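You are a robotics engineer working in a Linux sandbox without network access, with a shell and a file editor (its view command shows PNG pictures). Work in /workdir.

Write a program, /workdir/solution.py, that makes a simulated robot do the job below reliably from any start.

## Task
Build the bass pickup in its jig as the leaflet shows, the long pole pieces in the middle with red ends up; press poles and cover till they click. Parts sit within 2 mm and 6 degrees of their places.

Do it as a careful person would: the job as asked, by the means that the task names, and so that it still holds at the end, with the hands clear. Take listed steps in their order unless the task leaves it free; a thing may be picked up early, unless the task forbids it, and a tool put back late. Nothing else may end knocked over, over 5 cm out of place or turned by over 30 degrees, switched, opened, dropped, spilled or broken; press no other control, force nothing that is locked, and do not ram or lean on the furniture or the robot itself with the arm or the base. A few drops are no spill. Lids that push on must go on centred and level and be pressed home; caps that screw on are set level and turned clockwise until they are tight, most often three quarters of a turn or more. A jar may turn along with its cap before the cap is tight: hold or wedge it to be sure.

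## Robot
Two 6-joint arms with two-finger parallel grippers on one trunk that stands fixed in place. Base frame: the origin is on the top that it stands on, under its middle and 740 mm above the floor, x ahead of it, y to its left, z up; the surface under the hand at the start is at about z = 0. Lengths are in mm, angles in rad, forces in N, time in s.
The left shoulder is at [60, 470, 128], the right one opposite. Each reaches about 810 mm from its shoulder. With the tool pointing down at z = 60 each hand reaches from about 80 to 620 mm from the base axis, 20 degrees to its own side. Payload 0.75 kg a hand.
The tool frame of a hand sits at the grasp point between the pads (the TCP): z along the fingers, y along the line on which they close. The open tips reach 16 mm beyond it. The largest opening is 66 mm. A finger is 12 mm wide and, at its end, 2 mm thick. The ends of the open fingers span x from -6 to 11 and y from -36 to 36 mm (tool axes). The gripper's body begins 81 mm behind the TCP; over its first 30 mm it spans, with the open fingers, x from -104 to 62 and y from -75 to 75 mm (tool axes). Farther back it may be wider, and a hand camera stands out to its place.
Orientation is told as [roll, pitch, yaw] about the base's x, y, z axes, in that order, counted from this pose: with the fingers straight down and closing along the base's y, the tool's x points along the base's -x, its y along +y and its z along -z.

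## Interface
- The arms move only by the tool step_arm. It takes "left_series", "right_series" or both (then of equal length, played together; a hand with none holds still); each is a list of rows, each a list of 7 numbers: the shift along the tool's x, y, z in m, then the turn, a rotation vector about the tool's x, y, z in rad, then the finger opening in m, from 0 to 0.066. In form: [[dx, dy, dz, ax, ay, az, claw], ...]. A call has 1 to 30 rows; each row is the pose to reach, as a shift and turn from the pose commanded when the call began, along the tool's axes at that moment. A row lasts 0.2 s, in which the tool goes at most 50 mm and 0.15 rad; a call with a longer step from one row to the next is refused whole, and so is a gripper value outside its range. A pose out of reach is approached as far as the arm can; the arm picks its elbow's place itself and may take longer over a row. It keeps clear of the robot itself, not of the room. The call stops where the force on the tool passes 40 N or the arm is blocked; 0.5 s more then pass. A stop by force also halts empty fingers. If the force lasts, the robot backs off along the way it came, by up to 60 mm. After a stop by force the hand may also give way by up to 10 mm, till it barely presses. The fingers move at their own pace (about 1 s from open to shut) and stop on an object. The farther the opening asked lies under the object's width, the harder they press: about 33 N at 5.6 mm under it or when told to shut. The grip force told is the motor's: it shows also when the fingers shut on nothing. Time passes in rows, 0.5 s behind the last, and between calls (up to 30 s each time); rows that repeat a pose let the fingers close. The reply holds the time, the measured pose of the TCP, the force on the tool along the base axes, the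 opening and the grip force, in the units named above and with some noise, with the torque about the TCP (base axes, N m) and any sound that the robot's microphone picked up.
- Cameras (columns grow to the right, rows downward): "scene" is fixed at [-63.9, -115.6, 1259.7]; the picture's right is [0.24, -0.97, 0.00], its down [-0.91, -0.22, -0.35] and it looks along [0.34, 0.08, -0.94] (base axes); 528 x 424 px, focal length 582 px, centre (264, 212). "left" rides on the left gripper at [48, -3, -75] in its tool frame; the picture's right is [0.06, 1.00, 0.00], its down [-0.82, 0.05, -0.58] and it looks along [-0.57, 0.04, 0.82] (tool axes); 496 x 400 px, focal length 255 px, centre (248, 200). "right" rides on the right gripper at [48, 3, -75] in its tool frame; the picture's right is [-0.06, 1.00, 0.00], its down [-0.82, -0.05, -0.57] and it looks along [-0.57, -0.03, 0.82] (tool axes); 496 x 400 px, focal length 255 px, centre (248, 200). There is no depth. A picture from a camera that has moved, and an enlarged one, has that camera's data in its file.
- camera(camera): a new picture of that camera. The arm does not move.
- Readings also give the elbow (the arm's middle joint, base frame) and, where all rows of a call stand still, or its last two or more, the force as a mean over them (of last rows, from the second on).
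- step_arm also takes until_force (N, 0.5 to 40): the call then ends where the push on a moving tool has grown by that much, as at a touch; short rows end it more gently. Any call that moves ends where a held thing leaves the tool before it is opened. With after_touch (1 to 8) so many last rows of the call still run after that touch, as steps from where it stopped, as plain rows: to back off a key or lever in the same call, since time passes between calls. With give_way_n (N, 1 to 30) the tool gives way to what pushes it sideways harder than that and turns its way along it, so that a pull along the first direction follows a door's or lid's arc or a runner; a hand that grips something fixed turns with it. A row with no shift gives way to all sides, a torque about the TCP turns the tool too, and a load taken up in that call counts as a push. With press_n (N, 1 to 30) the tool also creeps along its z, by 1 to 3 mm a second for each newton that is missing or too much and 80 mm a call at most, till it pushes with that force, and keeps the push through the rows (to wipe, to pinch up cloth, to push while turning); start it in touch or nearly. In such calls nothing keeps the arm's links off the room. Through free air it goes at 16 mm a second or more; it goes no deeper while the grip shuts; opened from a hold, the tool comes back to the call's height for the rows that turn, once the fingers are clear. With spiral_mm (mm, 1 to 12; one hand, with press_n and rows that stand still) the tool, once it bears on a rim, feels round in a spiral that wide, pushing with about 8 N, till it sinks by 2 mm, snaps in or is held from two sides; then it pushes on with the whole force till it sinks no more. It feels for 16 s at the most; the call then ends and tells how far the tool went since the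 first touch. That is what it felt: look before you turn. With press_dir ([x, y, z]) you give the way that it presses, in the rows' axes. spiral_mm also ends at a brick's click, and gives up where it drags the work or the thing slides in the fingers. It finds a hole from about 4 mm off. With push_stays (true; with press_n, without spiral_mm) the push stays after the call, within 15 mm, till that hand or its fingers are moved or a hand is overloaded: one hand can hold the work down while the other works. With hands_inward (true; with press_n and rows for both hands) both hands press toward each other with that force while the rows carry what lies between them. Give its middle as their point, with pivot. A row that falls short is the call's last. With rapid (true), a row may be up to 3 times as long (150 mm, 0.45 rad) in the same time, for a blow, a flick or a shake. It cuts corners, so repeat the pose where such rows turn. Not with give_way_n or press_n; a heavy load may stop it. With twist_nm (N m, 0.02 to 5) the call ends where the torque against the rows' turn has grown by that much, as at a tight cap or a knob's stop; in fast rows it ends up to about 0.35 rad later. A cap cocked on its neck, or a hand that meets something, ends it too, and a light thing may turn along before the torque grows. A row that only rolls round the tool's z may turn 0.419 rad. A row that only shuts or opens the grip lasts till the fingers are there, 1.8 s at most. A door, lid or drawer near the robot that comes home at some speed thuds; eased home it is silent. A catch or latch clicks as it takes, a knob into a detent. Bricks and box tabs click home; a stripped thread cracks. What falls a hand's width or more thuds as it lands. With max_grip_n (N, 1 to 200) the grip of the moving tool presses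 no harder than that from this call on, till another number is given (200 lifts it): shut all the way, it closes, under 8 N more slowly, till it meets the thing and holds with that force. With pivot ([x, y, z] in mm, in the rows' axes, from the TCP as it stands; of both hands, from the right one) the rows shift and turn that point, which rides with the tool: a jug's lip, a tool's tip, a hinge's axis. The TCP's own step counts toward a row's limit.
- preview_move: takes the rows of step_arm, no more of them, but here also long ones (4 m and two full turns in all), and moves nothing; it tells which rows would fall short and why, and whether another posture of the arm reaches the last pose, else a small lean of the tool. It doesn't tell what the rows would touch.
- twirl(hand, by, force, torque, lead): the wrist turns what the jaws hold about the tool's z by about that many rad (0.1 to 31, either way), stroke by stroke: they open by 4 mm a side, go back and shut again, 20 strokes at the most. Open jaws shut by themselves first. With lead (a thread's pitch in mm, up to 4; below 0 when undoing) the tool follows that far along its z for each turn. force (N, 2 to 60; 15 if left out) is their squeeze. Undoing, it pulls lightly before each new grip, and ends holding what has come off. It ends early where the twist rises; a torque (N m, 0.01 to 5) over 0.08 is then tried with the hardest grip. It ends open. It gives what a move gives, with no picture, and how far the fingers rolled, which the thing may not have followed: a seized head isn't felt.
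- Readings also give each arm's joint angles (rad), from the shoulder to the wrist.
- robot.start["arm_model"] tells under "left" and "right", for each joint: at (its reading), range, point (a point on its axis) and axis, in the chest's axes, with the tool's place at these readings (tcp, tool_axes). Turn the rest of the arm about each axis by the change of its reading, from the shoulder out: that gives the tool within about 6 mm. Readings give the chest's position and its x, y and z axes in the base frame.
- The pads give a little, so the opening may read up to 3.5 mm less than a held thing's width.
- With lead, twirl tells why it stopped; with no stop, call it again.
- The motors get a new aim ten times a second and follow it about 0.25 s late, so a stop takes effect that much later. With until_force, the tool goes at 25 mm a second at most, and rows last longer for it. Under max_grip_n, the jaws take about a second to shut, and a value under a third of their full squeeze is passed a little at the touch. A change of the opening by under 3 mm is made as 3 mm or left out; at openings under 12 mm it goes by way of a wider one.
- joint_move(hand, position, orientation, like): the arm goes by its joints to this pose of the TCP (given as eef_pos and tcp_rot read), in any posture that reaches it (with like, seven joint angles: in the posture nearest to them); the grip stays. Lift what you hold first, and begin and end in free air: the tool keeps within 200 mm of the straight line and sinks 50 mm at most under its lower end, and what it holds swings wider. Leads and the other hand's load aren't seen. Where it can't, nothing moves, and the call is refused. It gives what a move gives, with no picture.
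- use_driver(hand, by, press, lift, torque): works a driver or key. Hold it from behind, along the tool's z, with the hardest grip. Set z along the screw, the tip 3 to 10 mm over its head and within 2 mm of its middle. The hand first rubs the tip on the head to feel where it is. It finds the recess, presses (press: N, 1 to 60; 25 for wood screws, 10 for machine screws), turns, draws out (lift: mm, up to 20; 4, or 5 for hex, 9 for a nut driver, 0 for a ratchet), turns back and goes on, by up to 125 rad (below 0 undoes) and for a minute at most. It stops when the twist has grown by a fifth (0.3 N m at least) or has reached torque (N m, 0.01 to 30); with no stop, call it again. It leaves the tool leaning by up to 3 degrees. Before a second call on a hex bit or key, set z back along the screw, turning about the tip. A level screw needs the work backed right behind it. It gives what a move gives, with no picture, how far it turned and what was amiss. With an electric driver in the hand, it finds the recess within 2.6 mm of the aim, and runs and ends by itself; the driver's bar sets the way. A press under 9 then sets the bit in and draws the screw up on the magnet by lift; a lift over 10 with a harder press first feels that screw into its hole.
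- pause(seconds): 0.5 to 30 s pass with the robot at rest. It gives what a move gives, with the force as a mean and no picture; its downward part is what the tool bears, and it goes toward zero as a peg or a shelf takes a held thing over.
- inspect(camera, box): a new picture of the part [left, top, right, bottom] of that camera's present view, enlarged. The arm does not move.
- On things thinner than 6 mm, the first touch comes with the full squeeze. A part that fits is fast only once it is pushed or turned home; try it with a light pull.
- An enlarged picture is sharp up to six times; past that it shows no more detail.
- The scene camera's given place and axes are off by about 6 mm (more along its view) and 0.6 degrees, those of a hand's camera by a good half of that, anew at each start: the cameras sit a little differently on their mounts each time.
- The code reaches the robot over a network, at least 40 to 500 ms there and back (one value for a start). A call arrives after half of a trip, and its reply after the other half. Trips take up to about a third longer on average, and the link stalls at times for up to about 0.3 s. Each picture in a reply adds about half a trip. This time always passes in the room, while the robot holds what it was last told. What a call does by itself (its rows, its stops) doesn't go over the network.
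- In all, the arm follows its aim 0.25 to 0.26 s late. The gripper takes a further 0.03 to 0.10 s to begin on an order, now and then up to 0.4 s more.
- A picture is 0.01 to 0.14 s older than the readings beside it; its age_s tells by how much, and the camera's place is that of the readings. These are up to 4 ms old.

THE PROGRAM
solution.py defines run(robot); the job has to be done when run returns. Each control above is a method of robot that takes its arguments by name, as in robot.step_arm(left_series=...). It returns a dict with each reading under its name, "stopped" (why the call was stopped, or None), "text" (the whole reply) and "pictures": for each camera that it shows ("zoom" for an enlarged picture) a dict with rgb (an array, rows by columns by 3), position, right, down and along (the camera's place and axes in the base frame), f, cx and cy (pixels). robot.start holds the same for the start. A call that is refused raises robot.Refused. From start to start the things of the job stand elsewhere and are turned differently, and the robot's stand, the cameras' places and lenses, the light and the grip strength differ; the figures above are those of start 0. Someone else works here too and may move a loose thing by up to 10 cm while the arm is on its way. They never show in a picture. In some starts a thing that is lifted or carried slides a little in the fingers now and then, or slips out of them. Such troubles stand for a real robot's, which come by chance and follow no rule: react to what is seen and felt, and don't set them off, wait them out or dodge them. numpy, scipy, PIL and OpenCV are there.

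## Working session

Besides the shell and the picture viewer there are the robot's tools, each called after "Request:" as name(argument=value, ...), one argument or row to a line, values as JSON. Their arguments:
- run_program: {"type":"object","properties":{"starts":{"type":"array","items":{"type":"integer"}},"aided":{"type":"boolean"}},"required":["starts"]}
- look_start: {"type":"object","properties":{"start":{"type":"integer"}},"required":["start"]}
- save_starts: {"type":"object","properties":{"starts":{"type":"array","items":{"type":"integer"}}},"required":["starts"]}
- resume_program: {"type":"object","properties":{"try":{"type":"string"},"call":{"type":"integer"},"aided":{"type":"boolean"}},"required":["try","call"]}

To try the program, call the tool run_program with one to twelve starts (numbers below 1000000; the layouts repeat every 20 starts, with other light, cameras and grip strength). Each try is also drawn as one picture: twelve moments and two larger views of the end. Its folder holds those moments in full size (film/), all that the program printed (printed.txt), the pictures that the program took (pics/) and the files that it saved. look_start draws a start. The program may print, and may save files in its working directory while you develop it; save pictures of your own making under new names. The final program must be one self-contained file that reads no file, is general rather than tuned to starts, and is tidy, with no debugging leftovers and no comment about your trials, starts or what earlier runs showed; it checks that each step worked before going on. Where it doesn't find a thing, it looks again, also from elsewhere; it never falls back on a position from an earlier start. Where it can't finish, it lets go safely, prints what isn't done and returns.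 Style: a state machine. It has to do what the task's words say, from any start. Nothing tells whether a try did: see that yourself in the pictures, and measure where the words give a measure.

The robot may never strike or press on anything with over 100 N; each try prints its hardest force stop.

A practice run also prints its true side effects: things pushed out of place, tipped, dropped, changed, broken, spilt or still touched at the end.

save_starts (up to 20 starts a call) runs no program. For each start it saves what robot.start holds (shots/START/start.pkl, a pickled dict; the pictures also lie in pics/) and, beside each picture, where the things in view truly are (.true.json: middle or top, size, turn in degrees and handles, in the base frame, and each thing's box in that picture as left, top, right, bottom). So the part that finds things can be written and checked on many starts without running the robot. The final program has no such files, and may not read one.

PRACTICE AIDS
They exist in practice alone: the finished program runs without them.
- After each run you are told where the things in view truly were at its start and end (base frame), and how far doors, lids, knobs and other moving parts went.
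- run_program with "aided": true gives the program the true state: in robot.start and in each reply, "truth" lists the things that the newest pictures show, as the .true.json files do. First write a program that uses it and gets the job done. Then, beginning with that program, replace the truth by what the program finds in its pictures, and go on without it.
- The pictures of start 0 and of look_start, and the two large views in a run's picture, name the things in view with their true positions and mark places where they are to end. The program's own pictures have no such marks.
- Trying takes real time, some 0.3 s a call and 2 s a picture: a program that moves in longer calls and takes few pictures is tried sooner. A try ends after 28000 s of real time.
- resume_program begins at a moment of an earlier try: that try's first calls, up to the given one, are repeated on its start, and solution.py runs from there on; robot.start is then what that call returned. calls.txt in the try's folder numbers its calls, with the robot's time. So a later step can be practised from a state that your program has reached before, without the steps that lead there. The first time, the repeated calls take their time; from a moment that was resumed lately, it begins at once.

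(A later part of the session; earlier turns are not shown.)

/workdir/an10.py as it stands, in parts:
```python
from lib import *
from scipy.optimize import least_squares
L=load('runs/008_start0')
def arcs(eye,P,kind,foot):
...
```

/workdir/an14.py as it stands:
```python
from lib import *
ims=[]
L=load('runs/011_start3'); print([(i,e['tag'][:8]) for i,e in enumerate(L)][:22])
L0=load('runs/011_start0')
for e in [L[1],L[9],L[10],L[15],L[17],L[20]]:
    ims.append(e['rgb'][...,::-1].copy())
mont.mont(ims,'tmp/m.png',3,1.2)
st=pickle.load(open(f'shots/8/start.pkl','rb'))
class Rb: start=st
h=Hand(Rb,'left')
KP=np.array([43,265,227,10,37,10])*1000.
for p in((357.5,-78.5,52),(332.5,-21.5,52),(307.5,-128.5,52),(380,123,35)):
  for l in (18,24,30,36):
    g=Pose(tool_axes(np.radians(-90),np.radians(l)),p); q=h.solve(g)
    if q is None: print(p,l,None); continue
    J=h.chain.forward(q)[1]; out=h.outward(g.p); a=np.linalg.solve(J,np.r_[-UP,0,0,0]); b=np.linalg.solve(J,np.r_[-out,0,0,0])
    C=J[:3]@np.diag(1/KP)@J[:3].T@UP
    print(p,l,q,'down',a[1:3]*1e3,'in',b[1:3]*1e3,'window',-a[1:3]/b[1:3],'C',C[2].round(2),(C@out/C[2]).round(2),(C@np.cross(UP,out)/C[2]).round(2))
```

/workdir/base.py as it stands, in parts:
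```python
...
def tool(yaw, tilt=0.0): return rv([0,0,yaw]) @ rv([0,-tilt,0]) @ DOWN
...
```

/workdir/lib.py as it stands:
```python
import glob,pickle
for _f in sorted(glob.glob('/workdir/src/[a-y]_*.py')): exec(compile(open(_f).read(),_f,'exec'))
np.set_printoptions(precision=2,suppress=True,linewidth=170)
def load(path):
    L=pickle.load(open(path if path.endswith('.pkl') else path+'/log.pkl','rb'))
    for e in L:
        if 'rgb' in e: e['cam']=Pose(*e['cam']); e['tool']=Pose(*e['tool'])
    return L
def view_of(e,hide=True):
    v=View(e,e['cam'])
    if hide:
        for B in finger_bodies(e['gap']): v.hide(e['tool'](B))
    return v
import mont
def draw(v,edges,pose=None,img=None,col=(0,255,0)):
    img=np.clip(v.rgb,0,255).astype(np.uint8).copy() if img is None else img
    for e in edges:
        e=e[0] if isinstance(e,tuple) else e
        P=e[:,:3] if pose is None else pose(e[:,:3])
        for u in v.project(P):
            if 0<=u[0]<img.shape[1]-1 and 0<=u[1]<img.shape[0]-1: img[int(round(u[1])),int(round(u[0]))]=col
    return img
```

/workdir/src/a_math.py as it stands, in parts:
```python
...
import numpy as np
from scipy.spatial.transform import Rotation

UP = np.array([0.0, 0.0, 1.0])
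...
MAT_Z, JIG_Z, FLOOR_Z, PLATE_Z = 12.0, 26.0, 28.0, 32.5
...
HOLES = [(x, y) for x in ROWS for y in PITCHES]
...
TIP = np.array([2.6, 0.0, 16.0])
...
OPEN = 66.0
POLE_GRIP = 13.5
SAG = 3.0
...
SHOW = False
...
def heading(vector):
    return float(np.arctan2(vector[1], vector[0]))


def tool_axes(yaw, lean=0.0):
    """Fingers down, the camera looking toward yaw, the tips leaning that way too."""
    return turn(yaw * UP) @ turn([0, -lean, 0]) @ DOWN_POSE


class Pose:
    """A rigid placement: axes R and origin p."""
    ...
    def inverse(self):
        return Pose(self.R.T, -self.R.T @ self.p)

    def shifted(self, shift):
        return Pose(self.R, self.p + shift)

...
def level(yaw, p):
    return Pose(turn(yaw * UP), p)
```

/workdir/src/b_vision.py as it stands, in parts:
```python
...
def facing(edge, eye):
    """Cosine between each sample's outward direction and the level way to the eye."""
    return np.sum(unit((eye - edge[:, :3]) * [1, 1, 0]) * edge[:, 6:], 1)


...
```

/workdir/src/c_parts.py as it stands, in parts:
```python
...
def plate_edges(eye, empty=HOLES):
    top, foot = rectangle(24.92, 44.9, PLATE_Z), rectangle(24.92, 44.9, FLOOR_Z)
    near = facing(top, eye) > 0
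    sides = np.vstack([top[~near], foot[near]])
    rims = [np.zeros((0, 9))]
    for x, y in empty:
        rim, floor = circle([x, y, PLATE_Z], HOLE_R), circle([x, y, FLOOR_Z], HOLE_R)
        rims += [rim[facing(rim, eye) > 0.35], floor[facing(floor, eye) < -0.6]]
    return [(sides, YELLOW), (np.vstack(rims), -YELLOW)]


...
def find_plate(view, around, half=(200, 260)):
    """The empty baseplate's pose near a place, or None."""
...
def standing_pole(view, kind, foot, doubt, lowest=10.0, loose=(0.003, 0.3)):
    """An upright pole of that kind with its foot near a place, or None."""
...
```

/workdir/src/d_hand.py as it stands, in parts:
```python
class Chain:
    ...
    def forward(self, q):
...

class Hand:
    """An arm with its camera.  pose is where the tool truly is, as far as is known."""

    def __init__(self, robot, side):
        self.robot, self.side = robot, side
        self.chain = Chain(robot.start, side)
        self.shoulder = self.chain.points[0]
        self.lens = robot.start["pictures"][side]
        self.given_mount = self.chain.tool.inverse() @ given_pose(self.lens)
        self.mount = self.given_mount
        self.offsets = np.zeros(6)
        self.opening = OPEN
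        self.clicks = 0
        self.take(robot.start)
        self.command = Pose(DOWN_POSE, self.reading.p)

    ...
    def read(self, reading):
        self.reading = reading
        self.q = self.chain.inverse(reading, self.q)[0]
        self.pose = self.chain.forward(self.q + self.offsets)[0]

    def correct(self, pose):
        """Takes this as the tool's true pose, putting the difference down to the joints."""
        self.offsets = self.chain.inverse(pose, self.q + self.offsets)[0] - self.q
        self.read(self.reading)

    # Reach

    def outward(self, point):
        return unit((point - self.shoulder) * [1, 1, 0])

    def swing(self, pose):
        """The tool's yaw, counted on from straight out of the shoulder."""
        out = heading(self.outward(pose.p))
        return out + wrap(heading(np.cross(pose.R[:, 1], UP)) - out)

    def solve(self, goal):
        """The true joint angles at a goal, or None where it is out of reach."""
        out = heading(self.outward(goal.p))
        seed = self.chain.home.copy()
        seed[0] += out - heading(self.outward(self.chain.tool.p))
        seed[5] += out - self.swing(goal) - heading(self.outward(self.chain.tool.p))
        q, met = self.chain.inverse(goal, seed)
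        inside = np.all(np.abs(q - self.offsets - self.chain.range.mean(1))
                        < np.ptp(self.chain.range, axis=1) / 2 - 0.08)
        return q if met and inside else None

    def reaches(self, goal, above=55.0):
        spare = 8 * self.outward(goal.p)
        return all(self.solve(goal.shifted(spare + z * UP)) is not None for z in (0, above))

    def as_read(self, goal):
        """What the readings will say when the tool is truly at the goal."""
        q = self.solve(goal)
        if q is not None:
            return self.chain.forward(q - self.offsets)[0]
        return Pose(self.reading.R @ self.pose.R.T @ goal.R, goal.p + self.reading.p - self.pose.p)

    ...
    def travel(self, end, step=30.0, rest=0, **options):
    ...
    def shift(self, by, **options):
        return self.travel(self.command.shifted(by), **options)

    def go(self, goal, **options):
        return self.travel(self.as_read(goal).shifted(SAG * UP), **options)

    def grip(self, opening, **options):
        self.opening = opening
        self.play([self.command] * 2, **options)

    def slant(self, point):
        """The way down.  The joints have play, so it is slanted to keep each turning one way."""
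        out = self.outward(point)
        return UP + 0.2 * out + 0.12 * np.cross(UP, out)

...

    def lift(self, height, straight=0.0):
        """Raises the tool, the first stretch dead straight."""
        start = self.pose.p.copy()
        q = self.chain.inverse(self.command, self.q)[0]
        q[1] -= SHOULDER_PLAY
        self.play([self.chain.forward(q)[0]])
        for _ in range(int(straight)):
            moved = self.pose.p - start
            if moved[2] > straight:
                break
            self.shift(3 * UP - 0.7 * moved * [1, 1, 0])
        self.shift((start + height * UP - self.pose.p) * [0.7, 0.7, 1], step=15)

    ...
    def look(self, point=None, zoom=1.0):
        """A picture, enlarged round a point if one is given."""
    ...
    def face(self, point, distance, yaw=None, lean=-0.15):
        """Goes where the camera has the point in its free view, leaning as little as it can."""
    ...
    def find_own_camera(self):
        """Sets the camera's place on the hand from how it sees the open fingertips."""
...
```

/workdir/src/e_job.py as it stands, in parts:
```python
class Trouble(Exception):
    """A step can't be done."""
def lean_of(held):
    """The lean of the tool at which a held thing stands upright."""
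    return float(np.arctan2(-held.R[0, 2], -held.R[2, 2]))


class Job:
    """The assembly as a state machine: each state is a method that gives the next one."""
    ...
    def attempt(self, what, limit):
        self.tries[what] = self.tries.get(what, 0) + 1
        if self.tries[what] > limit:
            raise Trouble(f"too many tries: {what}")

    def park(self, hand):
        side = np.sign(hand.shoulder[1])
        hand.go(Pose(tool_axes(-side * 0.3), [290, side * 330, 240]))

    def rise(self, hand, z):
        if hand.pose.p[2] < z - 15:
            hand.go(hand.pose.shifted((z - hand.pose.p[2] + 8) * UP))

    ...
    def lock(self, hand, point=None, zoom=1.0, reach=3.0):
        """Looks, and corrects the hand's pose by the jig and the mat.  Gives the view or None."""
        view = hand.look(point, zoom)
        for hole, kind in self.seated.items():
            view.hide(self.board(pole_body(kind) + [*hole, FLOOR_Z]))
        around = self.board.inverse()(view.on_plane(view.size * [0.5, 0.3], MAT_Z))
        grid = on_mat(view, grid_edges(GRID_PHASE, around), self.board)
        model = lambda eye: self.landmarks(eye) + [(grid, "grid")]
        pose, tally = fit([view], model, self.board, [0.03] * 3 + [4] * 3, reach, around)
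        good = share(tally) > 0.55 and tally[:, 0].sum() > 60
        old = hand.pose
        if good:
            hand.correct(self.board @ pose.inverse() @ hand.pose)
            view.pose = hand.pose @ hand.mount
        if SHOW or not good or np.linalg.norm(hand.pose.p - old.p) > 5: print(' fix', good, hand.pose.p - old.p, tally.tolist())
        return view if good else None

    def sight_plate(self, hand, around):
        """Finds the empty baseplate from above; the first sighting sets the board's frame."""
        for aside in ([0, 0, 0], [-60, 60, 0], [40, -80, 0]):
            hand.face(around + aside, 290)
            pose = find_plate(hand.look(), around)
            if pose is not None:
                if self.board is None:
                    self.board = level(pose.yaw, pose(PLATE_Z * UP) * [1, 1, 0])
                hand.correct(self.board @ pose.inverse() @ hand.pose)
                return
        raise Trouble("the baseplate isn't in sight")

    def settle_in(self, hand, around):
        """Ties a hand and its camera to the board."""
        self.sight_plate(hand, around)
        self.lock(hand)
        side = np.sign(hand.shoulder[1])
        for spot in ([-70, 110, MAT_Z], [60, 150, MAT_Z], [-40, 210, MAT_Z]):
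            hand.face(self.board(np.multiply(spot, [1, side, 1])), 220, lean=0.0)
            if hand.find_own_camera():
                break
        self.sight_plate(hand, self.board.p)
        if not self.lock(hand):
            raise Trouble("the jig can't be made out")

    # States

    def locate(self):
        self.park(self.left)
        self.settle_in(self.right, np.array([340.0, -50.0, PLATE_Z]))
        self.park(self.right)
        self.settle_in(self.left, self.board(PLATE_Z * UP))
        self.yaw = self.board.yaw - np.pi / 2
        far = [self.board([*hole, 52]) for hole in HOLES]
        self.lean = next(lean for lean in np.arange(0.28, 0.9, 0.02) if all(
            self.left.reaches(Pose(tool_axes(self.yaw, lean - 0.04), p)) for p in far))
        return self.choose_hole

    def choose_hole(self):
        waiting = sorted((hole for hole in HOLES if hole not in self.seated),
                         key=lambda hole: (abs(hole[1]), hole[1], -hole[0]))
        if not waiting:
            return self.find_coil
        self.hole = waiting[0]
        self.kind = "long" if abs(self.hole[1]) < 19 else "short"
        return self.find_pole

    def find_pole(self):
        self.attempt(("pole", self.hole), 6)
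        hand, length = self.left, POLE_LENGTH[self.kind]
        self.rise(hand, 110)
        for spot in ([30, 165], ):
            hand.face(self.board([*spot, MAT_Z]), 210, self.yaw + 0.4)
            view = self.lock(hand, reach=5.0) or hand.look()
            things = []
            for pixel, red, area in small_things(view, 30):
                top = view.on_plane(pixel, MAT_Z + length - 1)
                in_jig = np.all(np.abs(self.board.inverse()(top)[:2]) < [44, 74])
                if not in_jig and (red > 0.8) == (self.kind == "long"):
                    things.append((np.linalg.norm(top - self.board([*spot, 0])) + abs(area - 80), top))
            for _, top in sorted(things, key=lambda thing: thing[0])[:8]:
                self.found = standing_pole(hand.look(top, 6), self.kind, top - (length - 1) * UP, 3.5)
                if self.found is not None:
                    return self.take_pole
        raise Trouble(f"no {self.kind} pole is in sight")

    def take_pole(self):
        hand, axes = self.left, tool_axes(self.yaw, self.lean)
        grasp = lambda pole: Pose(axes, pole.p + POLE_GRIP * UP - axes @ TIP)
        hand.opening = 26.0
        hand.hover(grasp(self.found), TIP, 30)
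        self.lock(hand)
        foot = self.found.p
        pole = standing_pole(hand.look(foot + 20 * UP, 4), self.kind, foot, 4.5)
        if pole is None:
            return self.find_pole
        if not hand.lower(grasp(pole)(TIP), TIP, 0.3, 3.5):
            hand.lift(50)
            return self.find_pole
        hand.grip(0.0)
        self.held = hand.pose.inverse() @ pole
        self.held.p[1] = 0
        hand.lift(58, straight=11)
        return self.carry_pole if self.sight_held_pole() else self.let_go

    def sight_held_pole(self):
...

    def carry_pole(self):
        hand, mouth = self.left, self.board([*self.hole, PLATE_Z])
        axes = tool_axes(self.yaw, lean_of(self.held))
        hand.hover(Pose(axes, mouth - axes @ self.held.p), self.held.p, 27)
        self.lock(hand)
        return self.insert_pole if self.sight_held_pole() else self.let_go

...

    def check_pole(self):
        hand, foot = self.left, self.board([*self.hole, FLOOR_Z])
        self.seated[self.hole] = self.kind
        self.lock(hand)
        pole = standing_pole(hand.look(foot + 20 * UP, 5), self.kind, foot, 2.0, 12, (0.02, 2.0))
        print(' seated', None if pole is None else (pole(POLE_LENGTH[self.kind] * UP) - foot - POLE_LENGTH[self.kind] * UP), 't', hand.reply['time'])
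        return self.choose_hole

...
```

View /workdir/tmp/m.png

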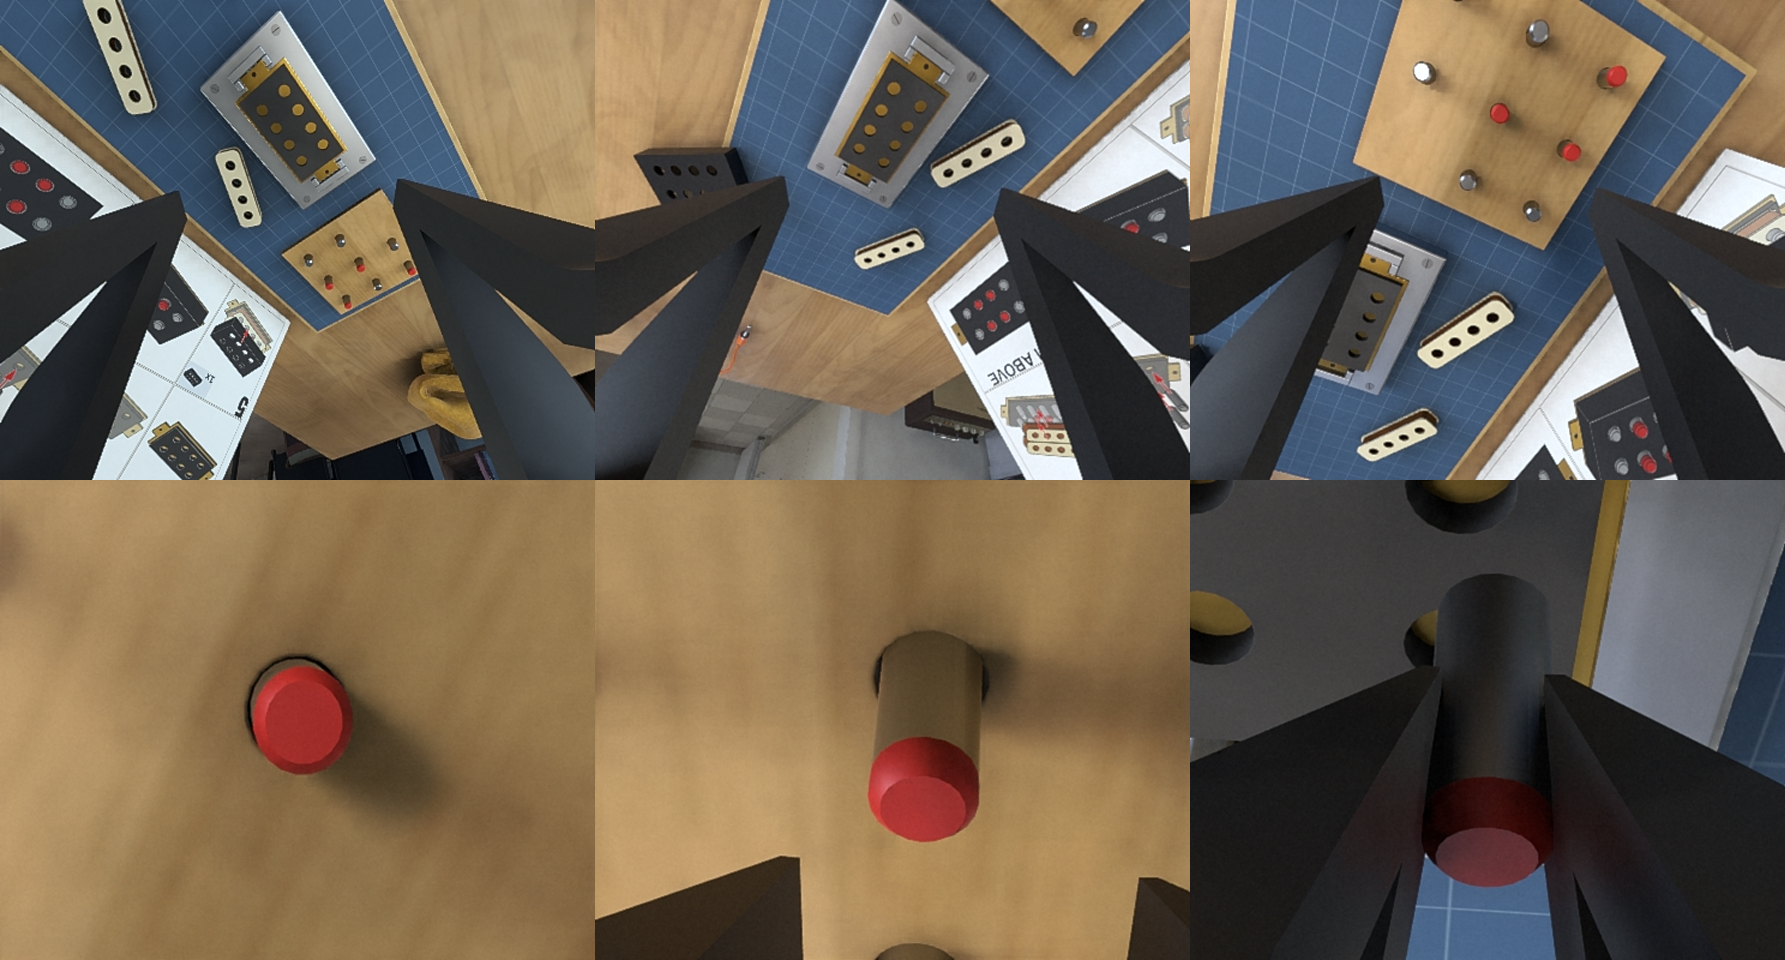

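```bash
cd /workdir && cat > ed.py <<'E'
def rep(path,a,b,n=1):
    s=open('/workdir/'+path).read()
    assert s.count(a)>=1,('missing',path,a[:60])
    assert n!=1 or s.count(a)==1,('multiple',path,a[:60])
    open('/workdir/'+path,'w').write(s.replace(a,b))
def between(path,a,b,new):
    s=open('/workdir/'+path).read(); i=s.index(a); j=s.index(b,i+1) if b else len(s)
    open('/workdir/'+path,'w').write(s[:i]+new+s[j:])
E
python3 - <<'E'
from ed import *
H='src/d_hand.py'
between(H,"    def correct(","    # Reach",'''    def correct(self, pose):
        """Takes this as the tool's true pose, putting the difference down to the joints."""
        self.offsets = self.chain.inverse(pose, self.q + self.offsets)[0] - self.q
        self.read(self.reading)

    def remember(self):
        """Keeps the present offsets for later visits to this posture."""
        self.known = [(q, offsets) for q, offsets in self.known if np.linalg.norm(q - self.q) > 0.15]
        self.known.append((self.q.copy(), self.offsets.copy()))

    def recall(self, q):
        if self.known:
            weights = [1 / (np.sum((q - at - offsets) ** 2) + 1e-3) ** 2 for at, offsets in self.known]
            self.offsets = np.average([offsets for _, offsets in self.known], 0, weights)
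            self.read(self.reading)

''')
rep(H,"        self.opening = OPEN\n        self.clicks","        self.known = []\n        self.opening = OPEN\n        self.clicks")
between(H,"        out = heading(self.outward(goal.p))\n        seed","        q, met",'''        round_by = heading(self.outward(goal.p)) - heading(self.outward(self.chain.tool.p))
        seed = np.array([self.chain.home[0], 0.4, 1.2, 0.0, 1.2, self.chain.home[5]])
        seed[0] += round_by * np.sign(self.chain.axes[0, 2])
        seed[5] += (self.swing(goal) - round_by) * np.sign(self.chain.axes[5, 2])
''')
between(H,"    def as_read(","    # Moves","")
between(H,"    def go(","    def grip(",'''    def go(self, goal, **options):
        """Moves to within a centimetre or so of a true pose."""
        q = self.solve(goal)
        if q is None:
            aim = Pose(self.reading.R @ self.pose.R.T @ goal.R, goal.p + self.reading.p - self.pose.p)
        else:
            self.recall(q)
            aim = self.chain.forward(q - self.offsets)[0]
        return self.travel(aim.shifted(SAG * UP), **options)

''')
between(H,"    def slant(","    def lift(",'''    def way_down(self, goal, point):
        """The way for a point of the tool down to its place at the goal.

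        The joints have play, so the way is slanted to keep each of them turning one way.
        """
        q, out = self.solve(goal), self.outward(goal(point))
        J = self.chain.forward(self.q if q is None else q)[1]
        down, inward = (np.linalg.solve(J, np.r_[-way, 0, 0, 0])[1:3] for way in (UP, out))
        most, least = -down / inward
        slant = UP + np.clip((most + least) / 2, 0, 0.2) * out + 0.12 * np.cross(UP, out)
        return Way(goal, point, slant, float(np.clip((most - least) / 2, 0.15, 0.4)))

    def hover(self, way, height):
        """Comes to about that height on a way down, turned as at its goal."""
        self.go(way.goal.shifted((height + 28) * way.slant))
        self.shift(way.at(height + 8) - self.pose(way.point), step=12)
        step = way.at(height) - self.pose.p - way.goal.R @ way.point
        self.travel(Pose(way.goal.R @ self.pose.R.T @ self.command.R, self.command.p + step))

    def miss(self, way):
        """How far the point is beside its way, and how high on it."""
        height = (self.pose(way.point) - way.at(0))[2]
        return self.pose(way.point) - way.at(height), height

    def sink(self, way, drop, **options):
        """One move down the way, steering back toward it as far as the play allows."""
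        aside, out = 0.85 * self.miss(way)[0], self.outward(way.at(0))
        radial = np.clip(aside @ out, -way.leeway * drop - 0.2, way.leeway * drop + 0.2)
        return self.shift(-drop * way.slant - aside + (aside @ out - radial) * out, **options)

    def lower(self, way, height, step=2.5):
        """Goes down a way to that height in short steps.  Tells whether it got there."""
        stalled = 0
        while stalled < 4:
            above = self.miss(way)[1]
            if above < height + 0.5:
                return True
            drop = min(step, above - height + 0.5)
            if not self.sink(way, drop):
                break
            stalled = stalled + 1 if above - self.miss(way)[1] < 0.25 * drop else 0
            if SHOW: print('  e', self.miss(way)[0][:2], round(self.miss(way)[1], 1))
        return False

''')
rep(H,"class Hand:",'''class Way:
    """A slanted line on which a point of the tool comes down to its place at a goal pose."""

    def __init__(self, goal, point, slant, leeway):
        self.goal, self.point, self.slant, self.leeway = goal, point, slant, leeway

    def at(self, height):
        return self.goal(self.point) + height * self.slant


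class Hand:''')
P='src/c_parts.py'
rep(P,'''        rims += [rim[facing(rim, eye) > 0.35], floor[facing(floor, eye) < -0.6]]''','''        if eye[2] - PLATE_Z > 0.62 * np.hypot(eye[0] - x, eye[1] - y):
            rims += [rim[facing(rim, eye) > 0.45], floor[facing(floor, eye) < -0.6]]''')
rep('src/a_math.py',"from scipy.spatial","from scipy.optimize import least_squares\nfrom scipy.spatial")
J='src/e_job.py'
rep(J,"            view.pose = hand.pose @ hand.mount\n","            hand.remember()\n            view.pose = hand.pose @ hand.mount\n")
between(J,"    def sight_plate(","    def choose_hole",'''    def settle_in(self, hand, around):
        """Ties a hand and its camera to the board; the first hand sets the board's frame."""
        side = np.sign(hand.shoulder[1])
        for aside in ([-30, 120, 0], [40, 170, 0], [-80, 200, 0]):
            hand.face(around + np.multiply(aside, [1, side, 1]), 220, lean=0.0)
            if hand.find_own_camera():
                break
        for aside in ([0, 0, 0], [-70, 70, 0], [-70, -70, 0], [50, -90, 0], [50, 90, 0]):
            hand.face(around + aside, 290)
            pose = find_plate(hand.look(), around)
            if pose is not None:
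                self.board = self.board or level(pose.yaw, pose(PLATE_Z * UP) * [1, 1, 0])
                hand.correct(self.board @ pose.inverse() @ hand.pose)
                if self.lock(hand):
                    break
        else:
            raise Trouble("the baseplate isn't in sight")
        for spot, distance in (([0, 0], 170), ([-60, 70], 200), ([50, 110], 200)):
            hand.face(self.board([spot[0], side * spot[1], MAT_Z]), distance)
            self.lock(hand, reach=6.0)

    def true_up_board(self):
        """Moves the board's frame to where each arm's offsets vary least with its posture."""
        hands = (self.left, self.right)
        seen = [[(q, offsets, self.board.inverse() @ hand.chain.forward(q + offsets)[0])
                 for q, offsets in hand.known] for hand in hands]
        frame = lambda x: level(self.board.yaw + x[2] / 300, self.board.p + [x[0], x[1], 0])

        def offsets_with(board):
            return [np.array([hand.chain.inverse(board @ pose, q + offsets)[0] - q
                              for q, offsets, pose in fixes]) for hand, fixes in zip(hands, seen)]

        def unevenness(x):
            return np.concatenate([np.r_[(offsets - offsets.mean(0)).ravel() / 0.003, offsets.mean(0) / 0.02]
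                                   for offsets in offsets_with(frame(x))])

        x = least_squares(unevenness, np.ones(3), diff_step=0.3, max_nfev=6, loss="soft_l1").x
        self.board = frame(x)
        for hand, fixes, offsets in zip(hands, seen, offsets_with(self.board)):
            hand.known = [(fix[0], new) for fix, new in zip(fixes, offsets)]
            hand.recall(hand.q + hand.offsets)
        print('board', self.board.p, np.degrees(self.board.yaw), x, [np.degrees(o.std(0)) for o in offsets_with(self.board)])

    # States

    def locate(self):
        self.park(self.left)
        self.settle_in(self.right, np.array([340.0, -50.0, PLATE_Z]))
        self.park(self.right)
        self.settle_in(self.left, self.board(PLATE_Z * UP))
        self.true_up_board()
        self.yaw = self.board.yaw - np.pi / 2
        far = [self.board([*hole, 52]) for hole in HOLES]
        for self.lean in np.arange(0.3, 0.9, 0.02):
            if all(self.left.reaches(Pose(tool_axes(self.yaw, self.lean - 0.1), p)) for p in far):
                return self.choose_hole
        raise Trouble("the baseplate is out of reach")

''')
rep(J,"hand.face(self.board([*spot, MAT_Z]), 210, self.yaw + 0.4)","hand.face(self.board([*spot, MAT_Z]), 240, self.yaw + 0.4)")
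rep(J,"for spot in ([30, 165], ):","for spot in ([30, 180], [0, 215], [80, 150]):")
between(J,"    def take_pole","        hand.grip(0.0)",'''    def take_pole(self):
        hand, axes = self.left, tool_axes(self.yaw, self.lean)
        way_to = lambda pole: hand.way_down(Pose(axes, pole.p + POLE_GRIP * UP - axes @ TIP), TIP)
        hand.opening = 26.0
        hand.hover(way_to(self.found), 30)
        self.lock(hand)
        foot = self.found.p
        pole = standing_pole(hand.look(foot + 20 * UP, 4), self.kind, foot, 4.5)
        if pole is None:
            return self.find_pole
        if np.linalg.norm(hand.miss(way_to(pole))[0]) > 4:
            hand.hover(way_to(pole), 30)
        if not hand.lower(way_to(pole), 0.3, 3.5):
            hand.lift(50)
            return self.find_pole
        print(' grasp', hand.miss(way_to(pole)), pole.p - self.found.p, note())
''')
between(J,"    def carry_pole","    def check_pole",'''    def way_to_hole(self):
        axes = tool_axes(self.yaw, lean_of(self.held))
        return self.left.way_down(Pose(axes, self.board([*self.hole, PLATE_Z]) - axes @ self.held.p), self.held.p)

    def carry_pole(self):
        self.attempt(("insert", self.hole), 12)
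        hand = self.left
        hand.hover(self.way_to_hole(), 27)
        locked = self.lock(hand) or self.lock(hand, reach=7.0)
        if not self.sight_held_pole():
            return self.let_go
        near = np.linalg.norm(hand.miss(self.way_to_hole())[0]) < 3
        print(' hover', hand.miss(self.way_to_hole()), note())
        return self.insert_pole if locked and near else self.carry_pole

    def insert_pole(self):
        hand, mouth = self.left, self.board([*self.hole, PLATE_Z])
        hand.lower(self.way_to_hole(), 15)
        self.lock(hand, mouth, 2, 1.5)
        if not self.sight_held_pole():
            return self.let_go
        way, clicks = self.way_to_hole(), hand.clicks
        hand.lower(way, 4.0)
        aside, above = hand.miss(way)
        print(' aim', self.hole, aside[:2], round(above, 1), end=' ')
        if np.linalg.norm(aside) < 1.2:
            hand.sink(way, above + 4.5, step=2.5)
            eased = hand.command
            for k in range(16):
                depth = -hand.miss(way)[1]
                print('%.1f/%.0f' % (depth, hand.force[2]), end=' ')
                if hand.clicks > clicks or depth > 7 or (k > 1 and depth < 1.5):
                    break
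                hand.shift(-2.0 * (UP + 0.33 * hand.outward(mouth)))
            print('CLICK' if hand.clicks > clicks else 'none', (hand.pose(way.point) - mouth)[:2], note())
            if hand.clicks > clicks or depth > 3:
                self.clicked = hand.clicks > clicks
                hand.travel(Pose(eased.R, hand.command.p + 0.6 * (eased.p - hand.command.p)))
                hand.grip(20.0)
                hand.lift(42, straight=6)
                return self.check_pole
        hand.lift(30)
        return self.carry_pole if self.sight_held_pole() else self.let_go

''')
E
cat > dbg.py <<'E'
import pickle, builtins
LOG=[]; TRUTH=[None]
np.set_printoptions(precision=2,suppress=True,linewidth=190)
_out=open('dbg.txt','w')
def print(*a,**k): builtins.print(*a,**k,file=_out); _out.flush()
_look=Hand.look
def _l(self,point=None,zoom=1.0):
    v=_look(self,point,zoom)
    ok,j=cv2.imencode('.png',v.rgb.astype(np.uint8))
    LOG.append(dict(tag=TAG[0],side=self.side,png=j,f=v.f,cx=v.centre[0]+.5,cy=v.centre[1]+.5,cam=(v.pose.R,v.pose.p),tool=(self.pose.R,self.pose.p),gap=self.gap,t=self.reply['time'],board=None if not JOB or JOB[0].board is None else (JOB[0].board.R,JOB[0].board.p)))
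    return v
Hand.look=_l
TAG=['']; JOB=[]
def tag(t): TAG[0]=t
def note(): return '#%d t%d'%(len(LOG),LOG[-1]['t'])
def dump(): pickle.dump(LOG,open('log.pkl','wb'))
E
python3 - <<'E'
from ed import *
rep('lib.py',"        if 'rgb' in e:","        if 'png' in e: e['rgb']=cv2.imdecode(e['png'],1); e['board']=e['board'] and Pose(*e['board'])\n        if 'rgb' in e:")
E
cat > dbgrun.py <<'E'
def run(robot):
    job=Job(robot); JOB.append(job); state=job.locate
    try:
        while state:
            tag(state.__name__); state=state()
    except Trouble as t: print('TROUBLE',t,TAG,note())
    except Exception:
        import traceback; print(traceback.format_exc()); builtins.print('CRASH')
    finally: dump()
    for h in (job.left,job.right): job.rise(h,150); job.park(h)
E
python3 an14.py | tail -16; ./build.sh dbg.py dbgrun.py
```

```text
(357.5, -78.5, 52) 18 [ 1.02  0.9   0.76  0.17  1.22 -0.59] down [0.54 2.31] in [-6.06 11.56] window [ 0.09 -0.2 ] C 2.18 0.38 -0.24
(357.5, -78.5, 52) 24 [ 1.    0.81  0.94  0.26  1.04 -0.66] down [0.9  1.71] in [-4.71  8.86] window [ 0.19 -0.19] C 2.34 0.41 -0.26
(357.5, -78.5, 52) 30 [ 0.99  0.76  1.09  0.36  0.89 -0.76] down [1.13 1.36] in [-4.04  7.52] window [ 0.28 -0.18] C 2.49 0.43 -0.24
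(357.5, -78.5, 52) 36 [ 0.97  0.71  1.2   0.51  0.75 -0.9 ] down [1.31 1.1 ] in [-3.62  6.71] window [ 0.36 -0.16] C 2.62 0.44 -0.19
(332.5, -21.5, 52) 18 [ 1.01  0.63  1.26  0.2   0.99 -0.65] down [1.17 1.42] in [-3.53  6.32] window [ 0.33 -0.22] C 1.85 0.48 -0.23
(332.5, -21.5, 52) 24 [ 0.98  0.58  1.37  0.3   0.86 -0.75] down [1.32 1.26] in [-3.27  5.79] window [ 0.4  -0.22] C 1.98 0.51 -0.23
(332.5, -21.5, 52) 30 [ 0.96  0.54  1.47  0.44  0.73 -0.88] down [1.47 1.11] in [-3.07  5.41] window [ 0.48 -0.2 ] C 2.1 0.53 -0.19
(332.5, -21.5, 52) 36 [ 0.94  0.52  1.56  0.63  0.63 -1.06] down [1.62 0.95] in [-2.9   5.12] window [ 0.56 -0.19] C 2.19 0.52 -0.13
(307.5, -128.5, 52) 18 [ 1.14  1.07  0.42  0.13  1.36 -0.44] down [-1.09  5.49] in [-14.41  28.46] window [-0.08 -0.19] C 2.29 0.33 -0.2
(307.5, -128.5, 52) 24 [ 1.12  0.92  0.74  0.2   1.1  -0.5 ] down [0.59 2.22] in [-6.23 11.96] window [ 0.09 -0.19] C 2.45 0.38 -0.22
(307.5, -128.5, 52) 30 [ 1.11  0.84  0.93  0.28  0.91 -0.58] down [0.97 1.57] in [-4.75  8.99] window [ 0.2  -0.17] C 2.6 0.41 -0.2
(307.5, -128.5, 52) 36 [ 1.1   0.78  1.08  0.4   0.75 -0.7 ] down [1.21 1.21] in [-4.04  7.6 ] window [ 0.3  -0.16] C 2.73 0.42 -0.15
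(380, 123, 35) 18 [ 0.73  0.4   1.71  0.31  0.84 -1.03] down [1.7  1.06] in [-2.78  4.66] window [ 0.61 -0.23] C 1.4 0.66 -0.31
(380, 123, 35) 24 [ 0.69  0.38  1.78  0.47  0.76 -1.19] down [1.82 0.98] in [-2.69  4.49] window [ 0.68 -0.22] C 1.52 0.68 -0.3
(380, 123, 35) 30 [ 0.66  0.37  1.84  0.66  0.71 -1.37] down [1.95 0.87] in [-2.6   4.36] window [ 0.75 -0.2 ] C 1.63 0.68 -0.26
(380, 123, 35) 36 [ 0.62  0.36  1.9   0.86  0.68 -1.59] down [2.1  0.75] in [-2.49  4.24] window [ 0.84 -0.18] C 1.74 0.67 -0.22
```

Request:
run_program(
  starts=[0,8,3],
)

```text
start 0: the program ran to its end; ended at 177 s after 198 calls; force stops 0; side effects: pickup pole is still touched; picture: runs/012_start0/film.png
truly, at the start (base frame, mm): pickup coil middle [393.0, -140.0, 18.0], turned -3.0 degrees; pickup coil middle [486.0, -223.0, 18.0], turned -98.0 degrees; short pole piece middle [380.0, 165.0, 23.0], turned -90.0 degrees; long pole piece middle [425.0, 165.0, 25.0], turned -90.0 degrees; long pole piece middle [335.0, 165.0, 25.0], turned -90.0 degrees; short pole piece middle [380.0, 81.0, 23.0], turned -90.0 degrees; short pole piece middle [425.0, 81.0, 23.0], turned -90.0 degrees; long pole piece middle [380.0, 123.0, 25.0], turned -90.0 degrees; long pole piece middle [425.0, 123.0, 25.0], turned -90.0 degrees; short pole piece middle [335.0, 123.0, 23.0], turned -90.0 degrees; pickup cover middle [211.0, -132.0, 18.0], turned -89.0 degrees; pickup baseplate middle [345.0, -50.0, 29.0], turned -90.0 degrees; pickup project board middle [365.0, -50.0, 16.0], turned -90.0 degrees; pickup leaflet middle [636.0, -56.0, 133.0], turned -88.0 degrees; tour t-shirt middle [364.0, 436.0, 35.0], its own corners (two of the hem, then the upper outer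 ends) [[388.0, 376.0, 1.0], [341.0, 427.0, 1.0], [375.0, 542.0, 1.0], [403.0, 460.0, 1.0]], the middle of its top edge [386.0, 452.0, 77.0], 17% lying open
truly, at the end (base frame, mm): pickup coil middle [393.0, -140.0, 18.0], turned -3.0 degrees; pickup coil middle [486.0, -223.0, 18.0], turned -98.0 degrees; long pole piece middle [287.0, 332.0, 228.0], turned -37.0 degrees; pickup cover middle [210.0, -132.0, 18.0], turned -89.0 degrees; tour t-shirt middle [364.0, 436.0, 35.0], its own corners (two of the hem, then the upper outer ends) [[388.0, 376.0, 1.0], [341.0, 427.0, 1.0], [375.0, 542.0, 1.0], [403.0, 460.0, 1.0]], the middle of its top edge [386.0, 452.0, 77.0], 17% lying open; orange patch plug middle [292.0, -489.0, 7.0], turned 172.0 degrees; red patch plug middle [253.0, -489.0, 7.0], turned 8.0 degrees; orange patch plug middle [328.0, -489.0, 7.0], turned 11.0 degrees; red patch plug middle [217.0, -489.0, 7.0], turned 155.0 degrees; pickup baseplate middle [345.0, -50.0, 29.0], turned -90.0 degrees; orange patch lead middle [310.0, -600.0, 3.0]; red patch lead middle [235.0, -600.0, 3.0]; pickup project board middle [365.0, -50.0, 16.0], turned -90.0 degrees

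start 8: the program ran to its end; ended at 567 s after 546 calls; force stops 0; side effects: none; picture: runs/012_start8/film.png
truly, at the start (base frame, mm): pickup coil middle [330.0, -308.0, 18.0], turned -49.0 degrees; pickup coil middle [430.0, -168.0, 18.0], turned 143.0 degrees; short pole piece middle [330.0, 115.0, 23.0], turned -90.0 degrees; long pole piece middle [375.0, 115.0, 25.0], turned -90.0 degrees; long pole piece middle [285.0, 115.0, 25.0], turned -90.0 degrees; short pole piece middle [330.0, 31.0, 23.0], turned -90.0 degrees; short pole piece middle [375.0, 31.0, 23.0], turned -90.0 degrees; long pole piece middle [330.0, 73.0, 25.0], turned -90.0 degrees; long pole piece middle [375.0, 73.0, 25.0], turned -90.0 degrees; short pole piece middle [285.0, 73.0, 23.0], turned -90.0 degrees; pickup baseplate middle [295.0, -100.0, 29.0], turned -90.0 degrees; pickup project board middle [315.0, -100.0, 16.0], turned -90.0 degrees; pickup leaflet middle [591.0, -99.0, 133.0], turned -90.0 degrees; tour t-shirt middle [314.0, 386.0, 35.0], its own corners (two of the hem, then the upper outer ends) [[338.0, 326.0, 1.0], [291.0, 377.0, 1.0], [325.0, 492.0, 1.0], [353.0, 410.0, 1.0]], the middle of its top edge [336.0, 402.0, 77.0], 17% lying open
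truly, at the end (base frame, mm): pickup coil middle [330.0, -308.0, 18.0], turned -49.0 degrees; pickup coil middle [429.0, -167.0, 18.0], turned 143.0 degrees; short pole piece middle [329.0, 115.0, 23.0], turned -90.0 degrees; long pole piece middle [306.0, -90.0, 41.0], turned -89.0 degrees; long pole piece middle [281.0, -109.0, 41.0], turned -89.0 degrees; short pole piece middle [281.0, -128.0, 39.0], turned -89.0 degrees; short pole piece middle [306.0, -71.0, 39.0], turned -91.0 degrees; long pole piece middle [306.0, -109.0, 41.0], turned -89.0 degrees; long pole piece middle [281.0, -90.0, 41.0], turned -90.0 degrees; short pole piece middle [306.0, -128.0, 39.0], turned -88.0 degrees; pickup cover middle [197.0, -210.0, 22.0], turned 44.0 degrees; tour t-shirt middle [314.0, 386.0, 35.0], its own corners (two of the hem, then the upper outer ends) [[338.0, 326.0, 1.0], [291.0, 377.0, 1.0], [325.0, 492.0, 1.0], [353.0, 410.0, 1.0]], the middle of its top edge [336.0, 402.0, 77.0], 17% lying open; pickup baseplate middle [294.0, -100.0, 29.0], turned -90.0 degrees; orange patch plug middle [278.0, -539.0, 7.0], turned 11.0 degrees; pickup project board middle [314.0, -100.0, 16.0], turned -90.0 degrees; pickup leaflet middle [591.0, -99.0, 133.0], turned -90.0 degrees

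start 3: the program ran to its end; ended at 583 s after 545 calls; force stops 0; side effects: pickup pole is still touched; picture: runs/012_start3/film.png
truly, at the start (base frame, mm): pickup coil middle [424.0, -179.0, 18.0], turned -121.0 degrees; pickup coil middle [429.0, -33.0, 18.0], turned 65.0 degrees; short pole piece middle [380.0, 165.0, 23.0], turned -90.0 degrees; long pole piece middle [425.0, 165.0, 25.0], turned -90.0 degrees; long pole piece middle [335.0, 165.0, 25.0], turned -90.0 degrees; short pole piece middle [380.0, 81.0, 23.0], turned -90.0 degrees; short pole piece middle [425.0, 81.0, 23.0], turned -90.0 degrees; long pole piece middle [380.0, 123.0, 25.0], turned -90.0 degrees; long pole piece middle [425.0, 123.0, 25.0], turned -90.0 degrees; short pole piece middle [335.0, 123.0, 23.0], turned -90.0 degrees; pickup cover middle [214.0, -196.0, 20.0], turned -143.0 degrees; pickup baseplate middle [345.0, -50.0, 29.0], turned -90.0 degrees; pickup project board middle [365.0, -50.0, 16.0], turned -90.0 degrees; tour t-shirt middle [364.0, 436.0, 35.0], its own corners (two of the hem, then the upper outer ends) [[388.0, 376.0, 1.0], [341.0, 427.0, 1.0], [375.0, 542.0, 1.0], [403.0, 460.0, 1.0]], the middle of its top edge [386.0, 452.0, 77.0], 17% lying open; pickup leaflet middle [625.0, -38.0, 133.0], turned -88.0 degrees; orange patch plug middle [328.0, -489.0, 7.0], turned 11.0 degrees
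truly, at the end (base frame, mm): pickup coil middle [423.0, -178.0, 18.0], turned -120.0 degrees; pickup coil middle [428.0, -32.0, 18.0], turned 65.0 degrees; short pole piece middle [378.0, 166.0, 23.0], turned -90.0 degrees; long pole piece middle [330.0, -40.0, 41.0], turned -90.0 degrees; long pole piece middle [331.0, -59.0, 41.0], turned -102.0 degrees; short pole piece middle [289.0, 324.0, 224.0], turned -29.0 degrees; short pole piece middle [423.0, 82.0, 23.0], turned -90.0 degrees; long pole piece middle [356.0, -58.0, 41.0], turned -111.0 degrees; long pole piece middle [355.0, -39.0, 41.0], turned -90.0 degrees; short pole piece middle [356.0, -77.0, 39.0], turned -84.0 degrees; pickup cover middle [213.0, -196.0, 20.0], turned -143.0 degrees; tour t-shirt middle [364.0, 436.0, 35.0], its own corners (two of the hem, then the upper outer ends) [[388.0, 376.0, 1.0], [341.0, 427.0, 1.0], [375.0, 542.0, 1.0], [403.0, 460.0, 1.0]], the middle of its top edge [386.0, 452.0, 77.0], 17% lying open; red patch plug middle [253.0, -489.0, 7.0], turned 8.0 degrees; orange patch plug middle [292.0, -489.0, 7.0], turned 172.0 degrees; orange patch plug middle [328.0, -489.0, 7.0], turned 11.0 degrees; red patch lead middle [235.0, -600.0, 3.0]
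```

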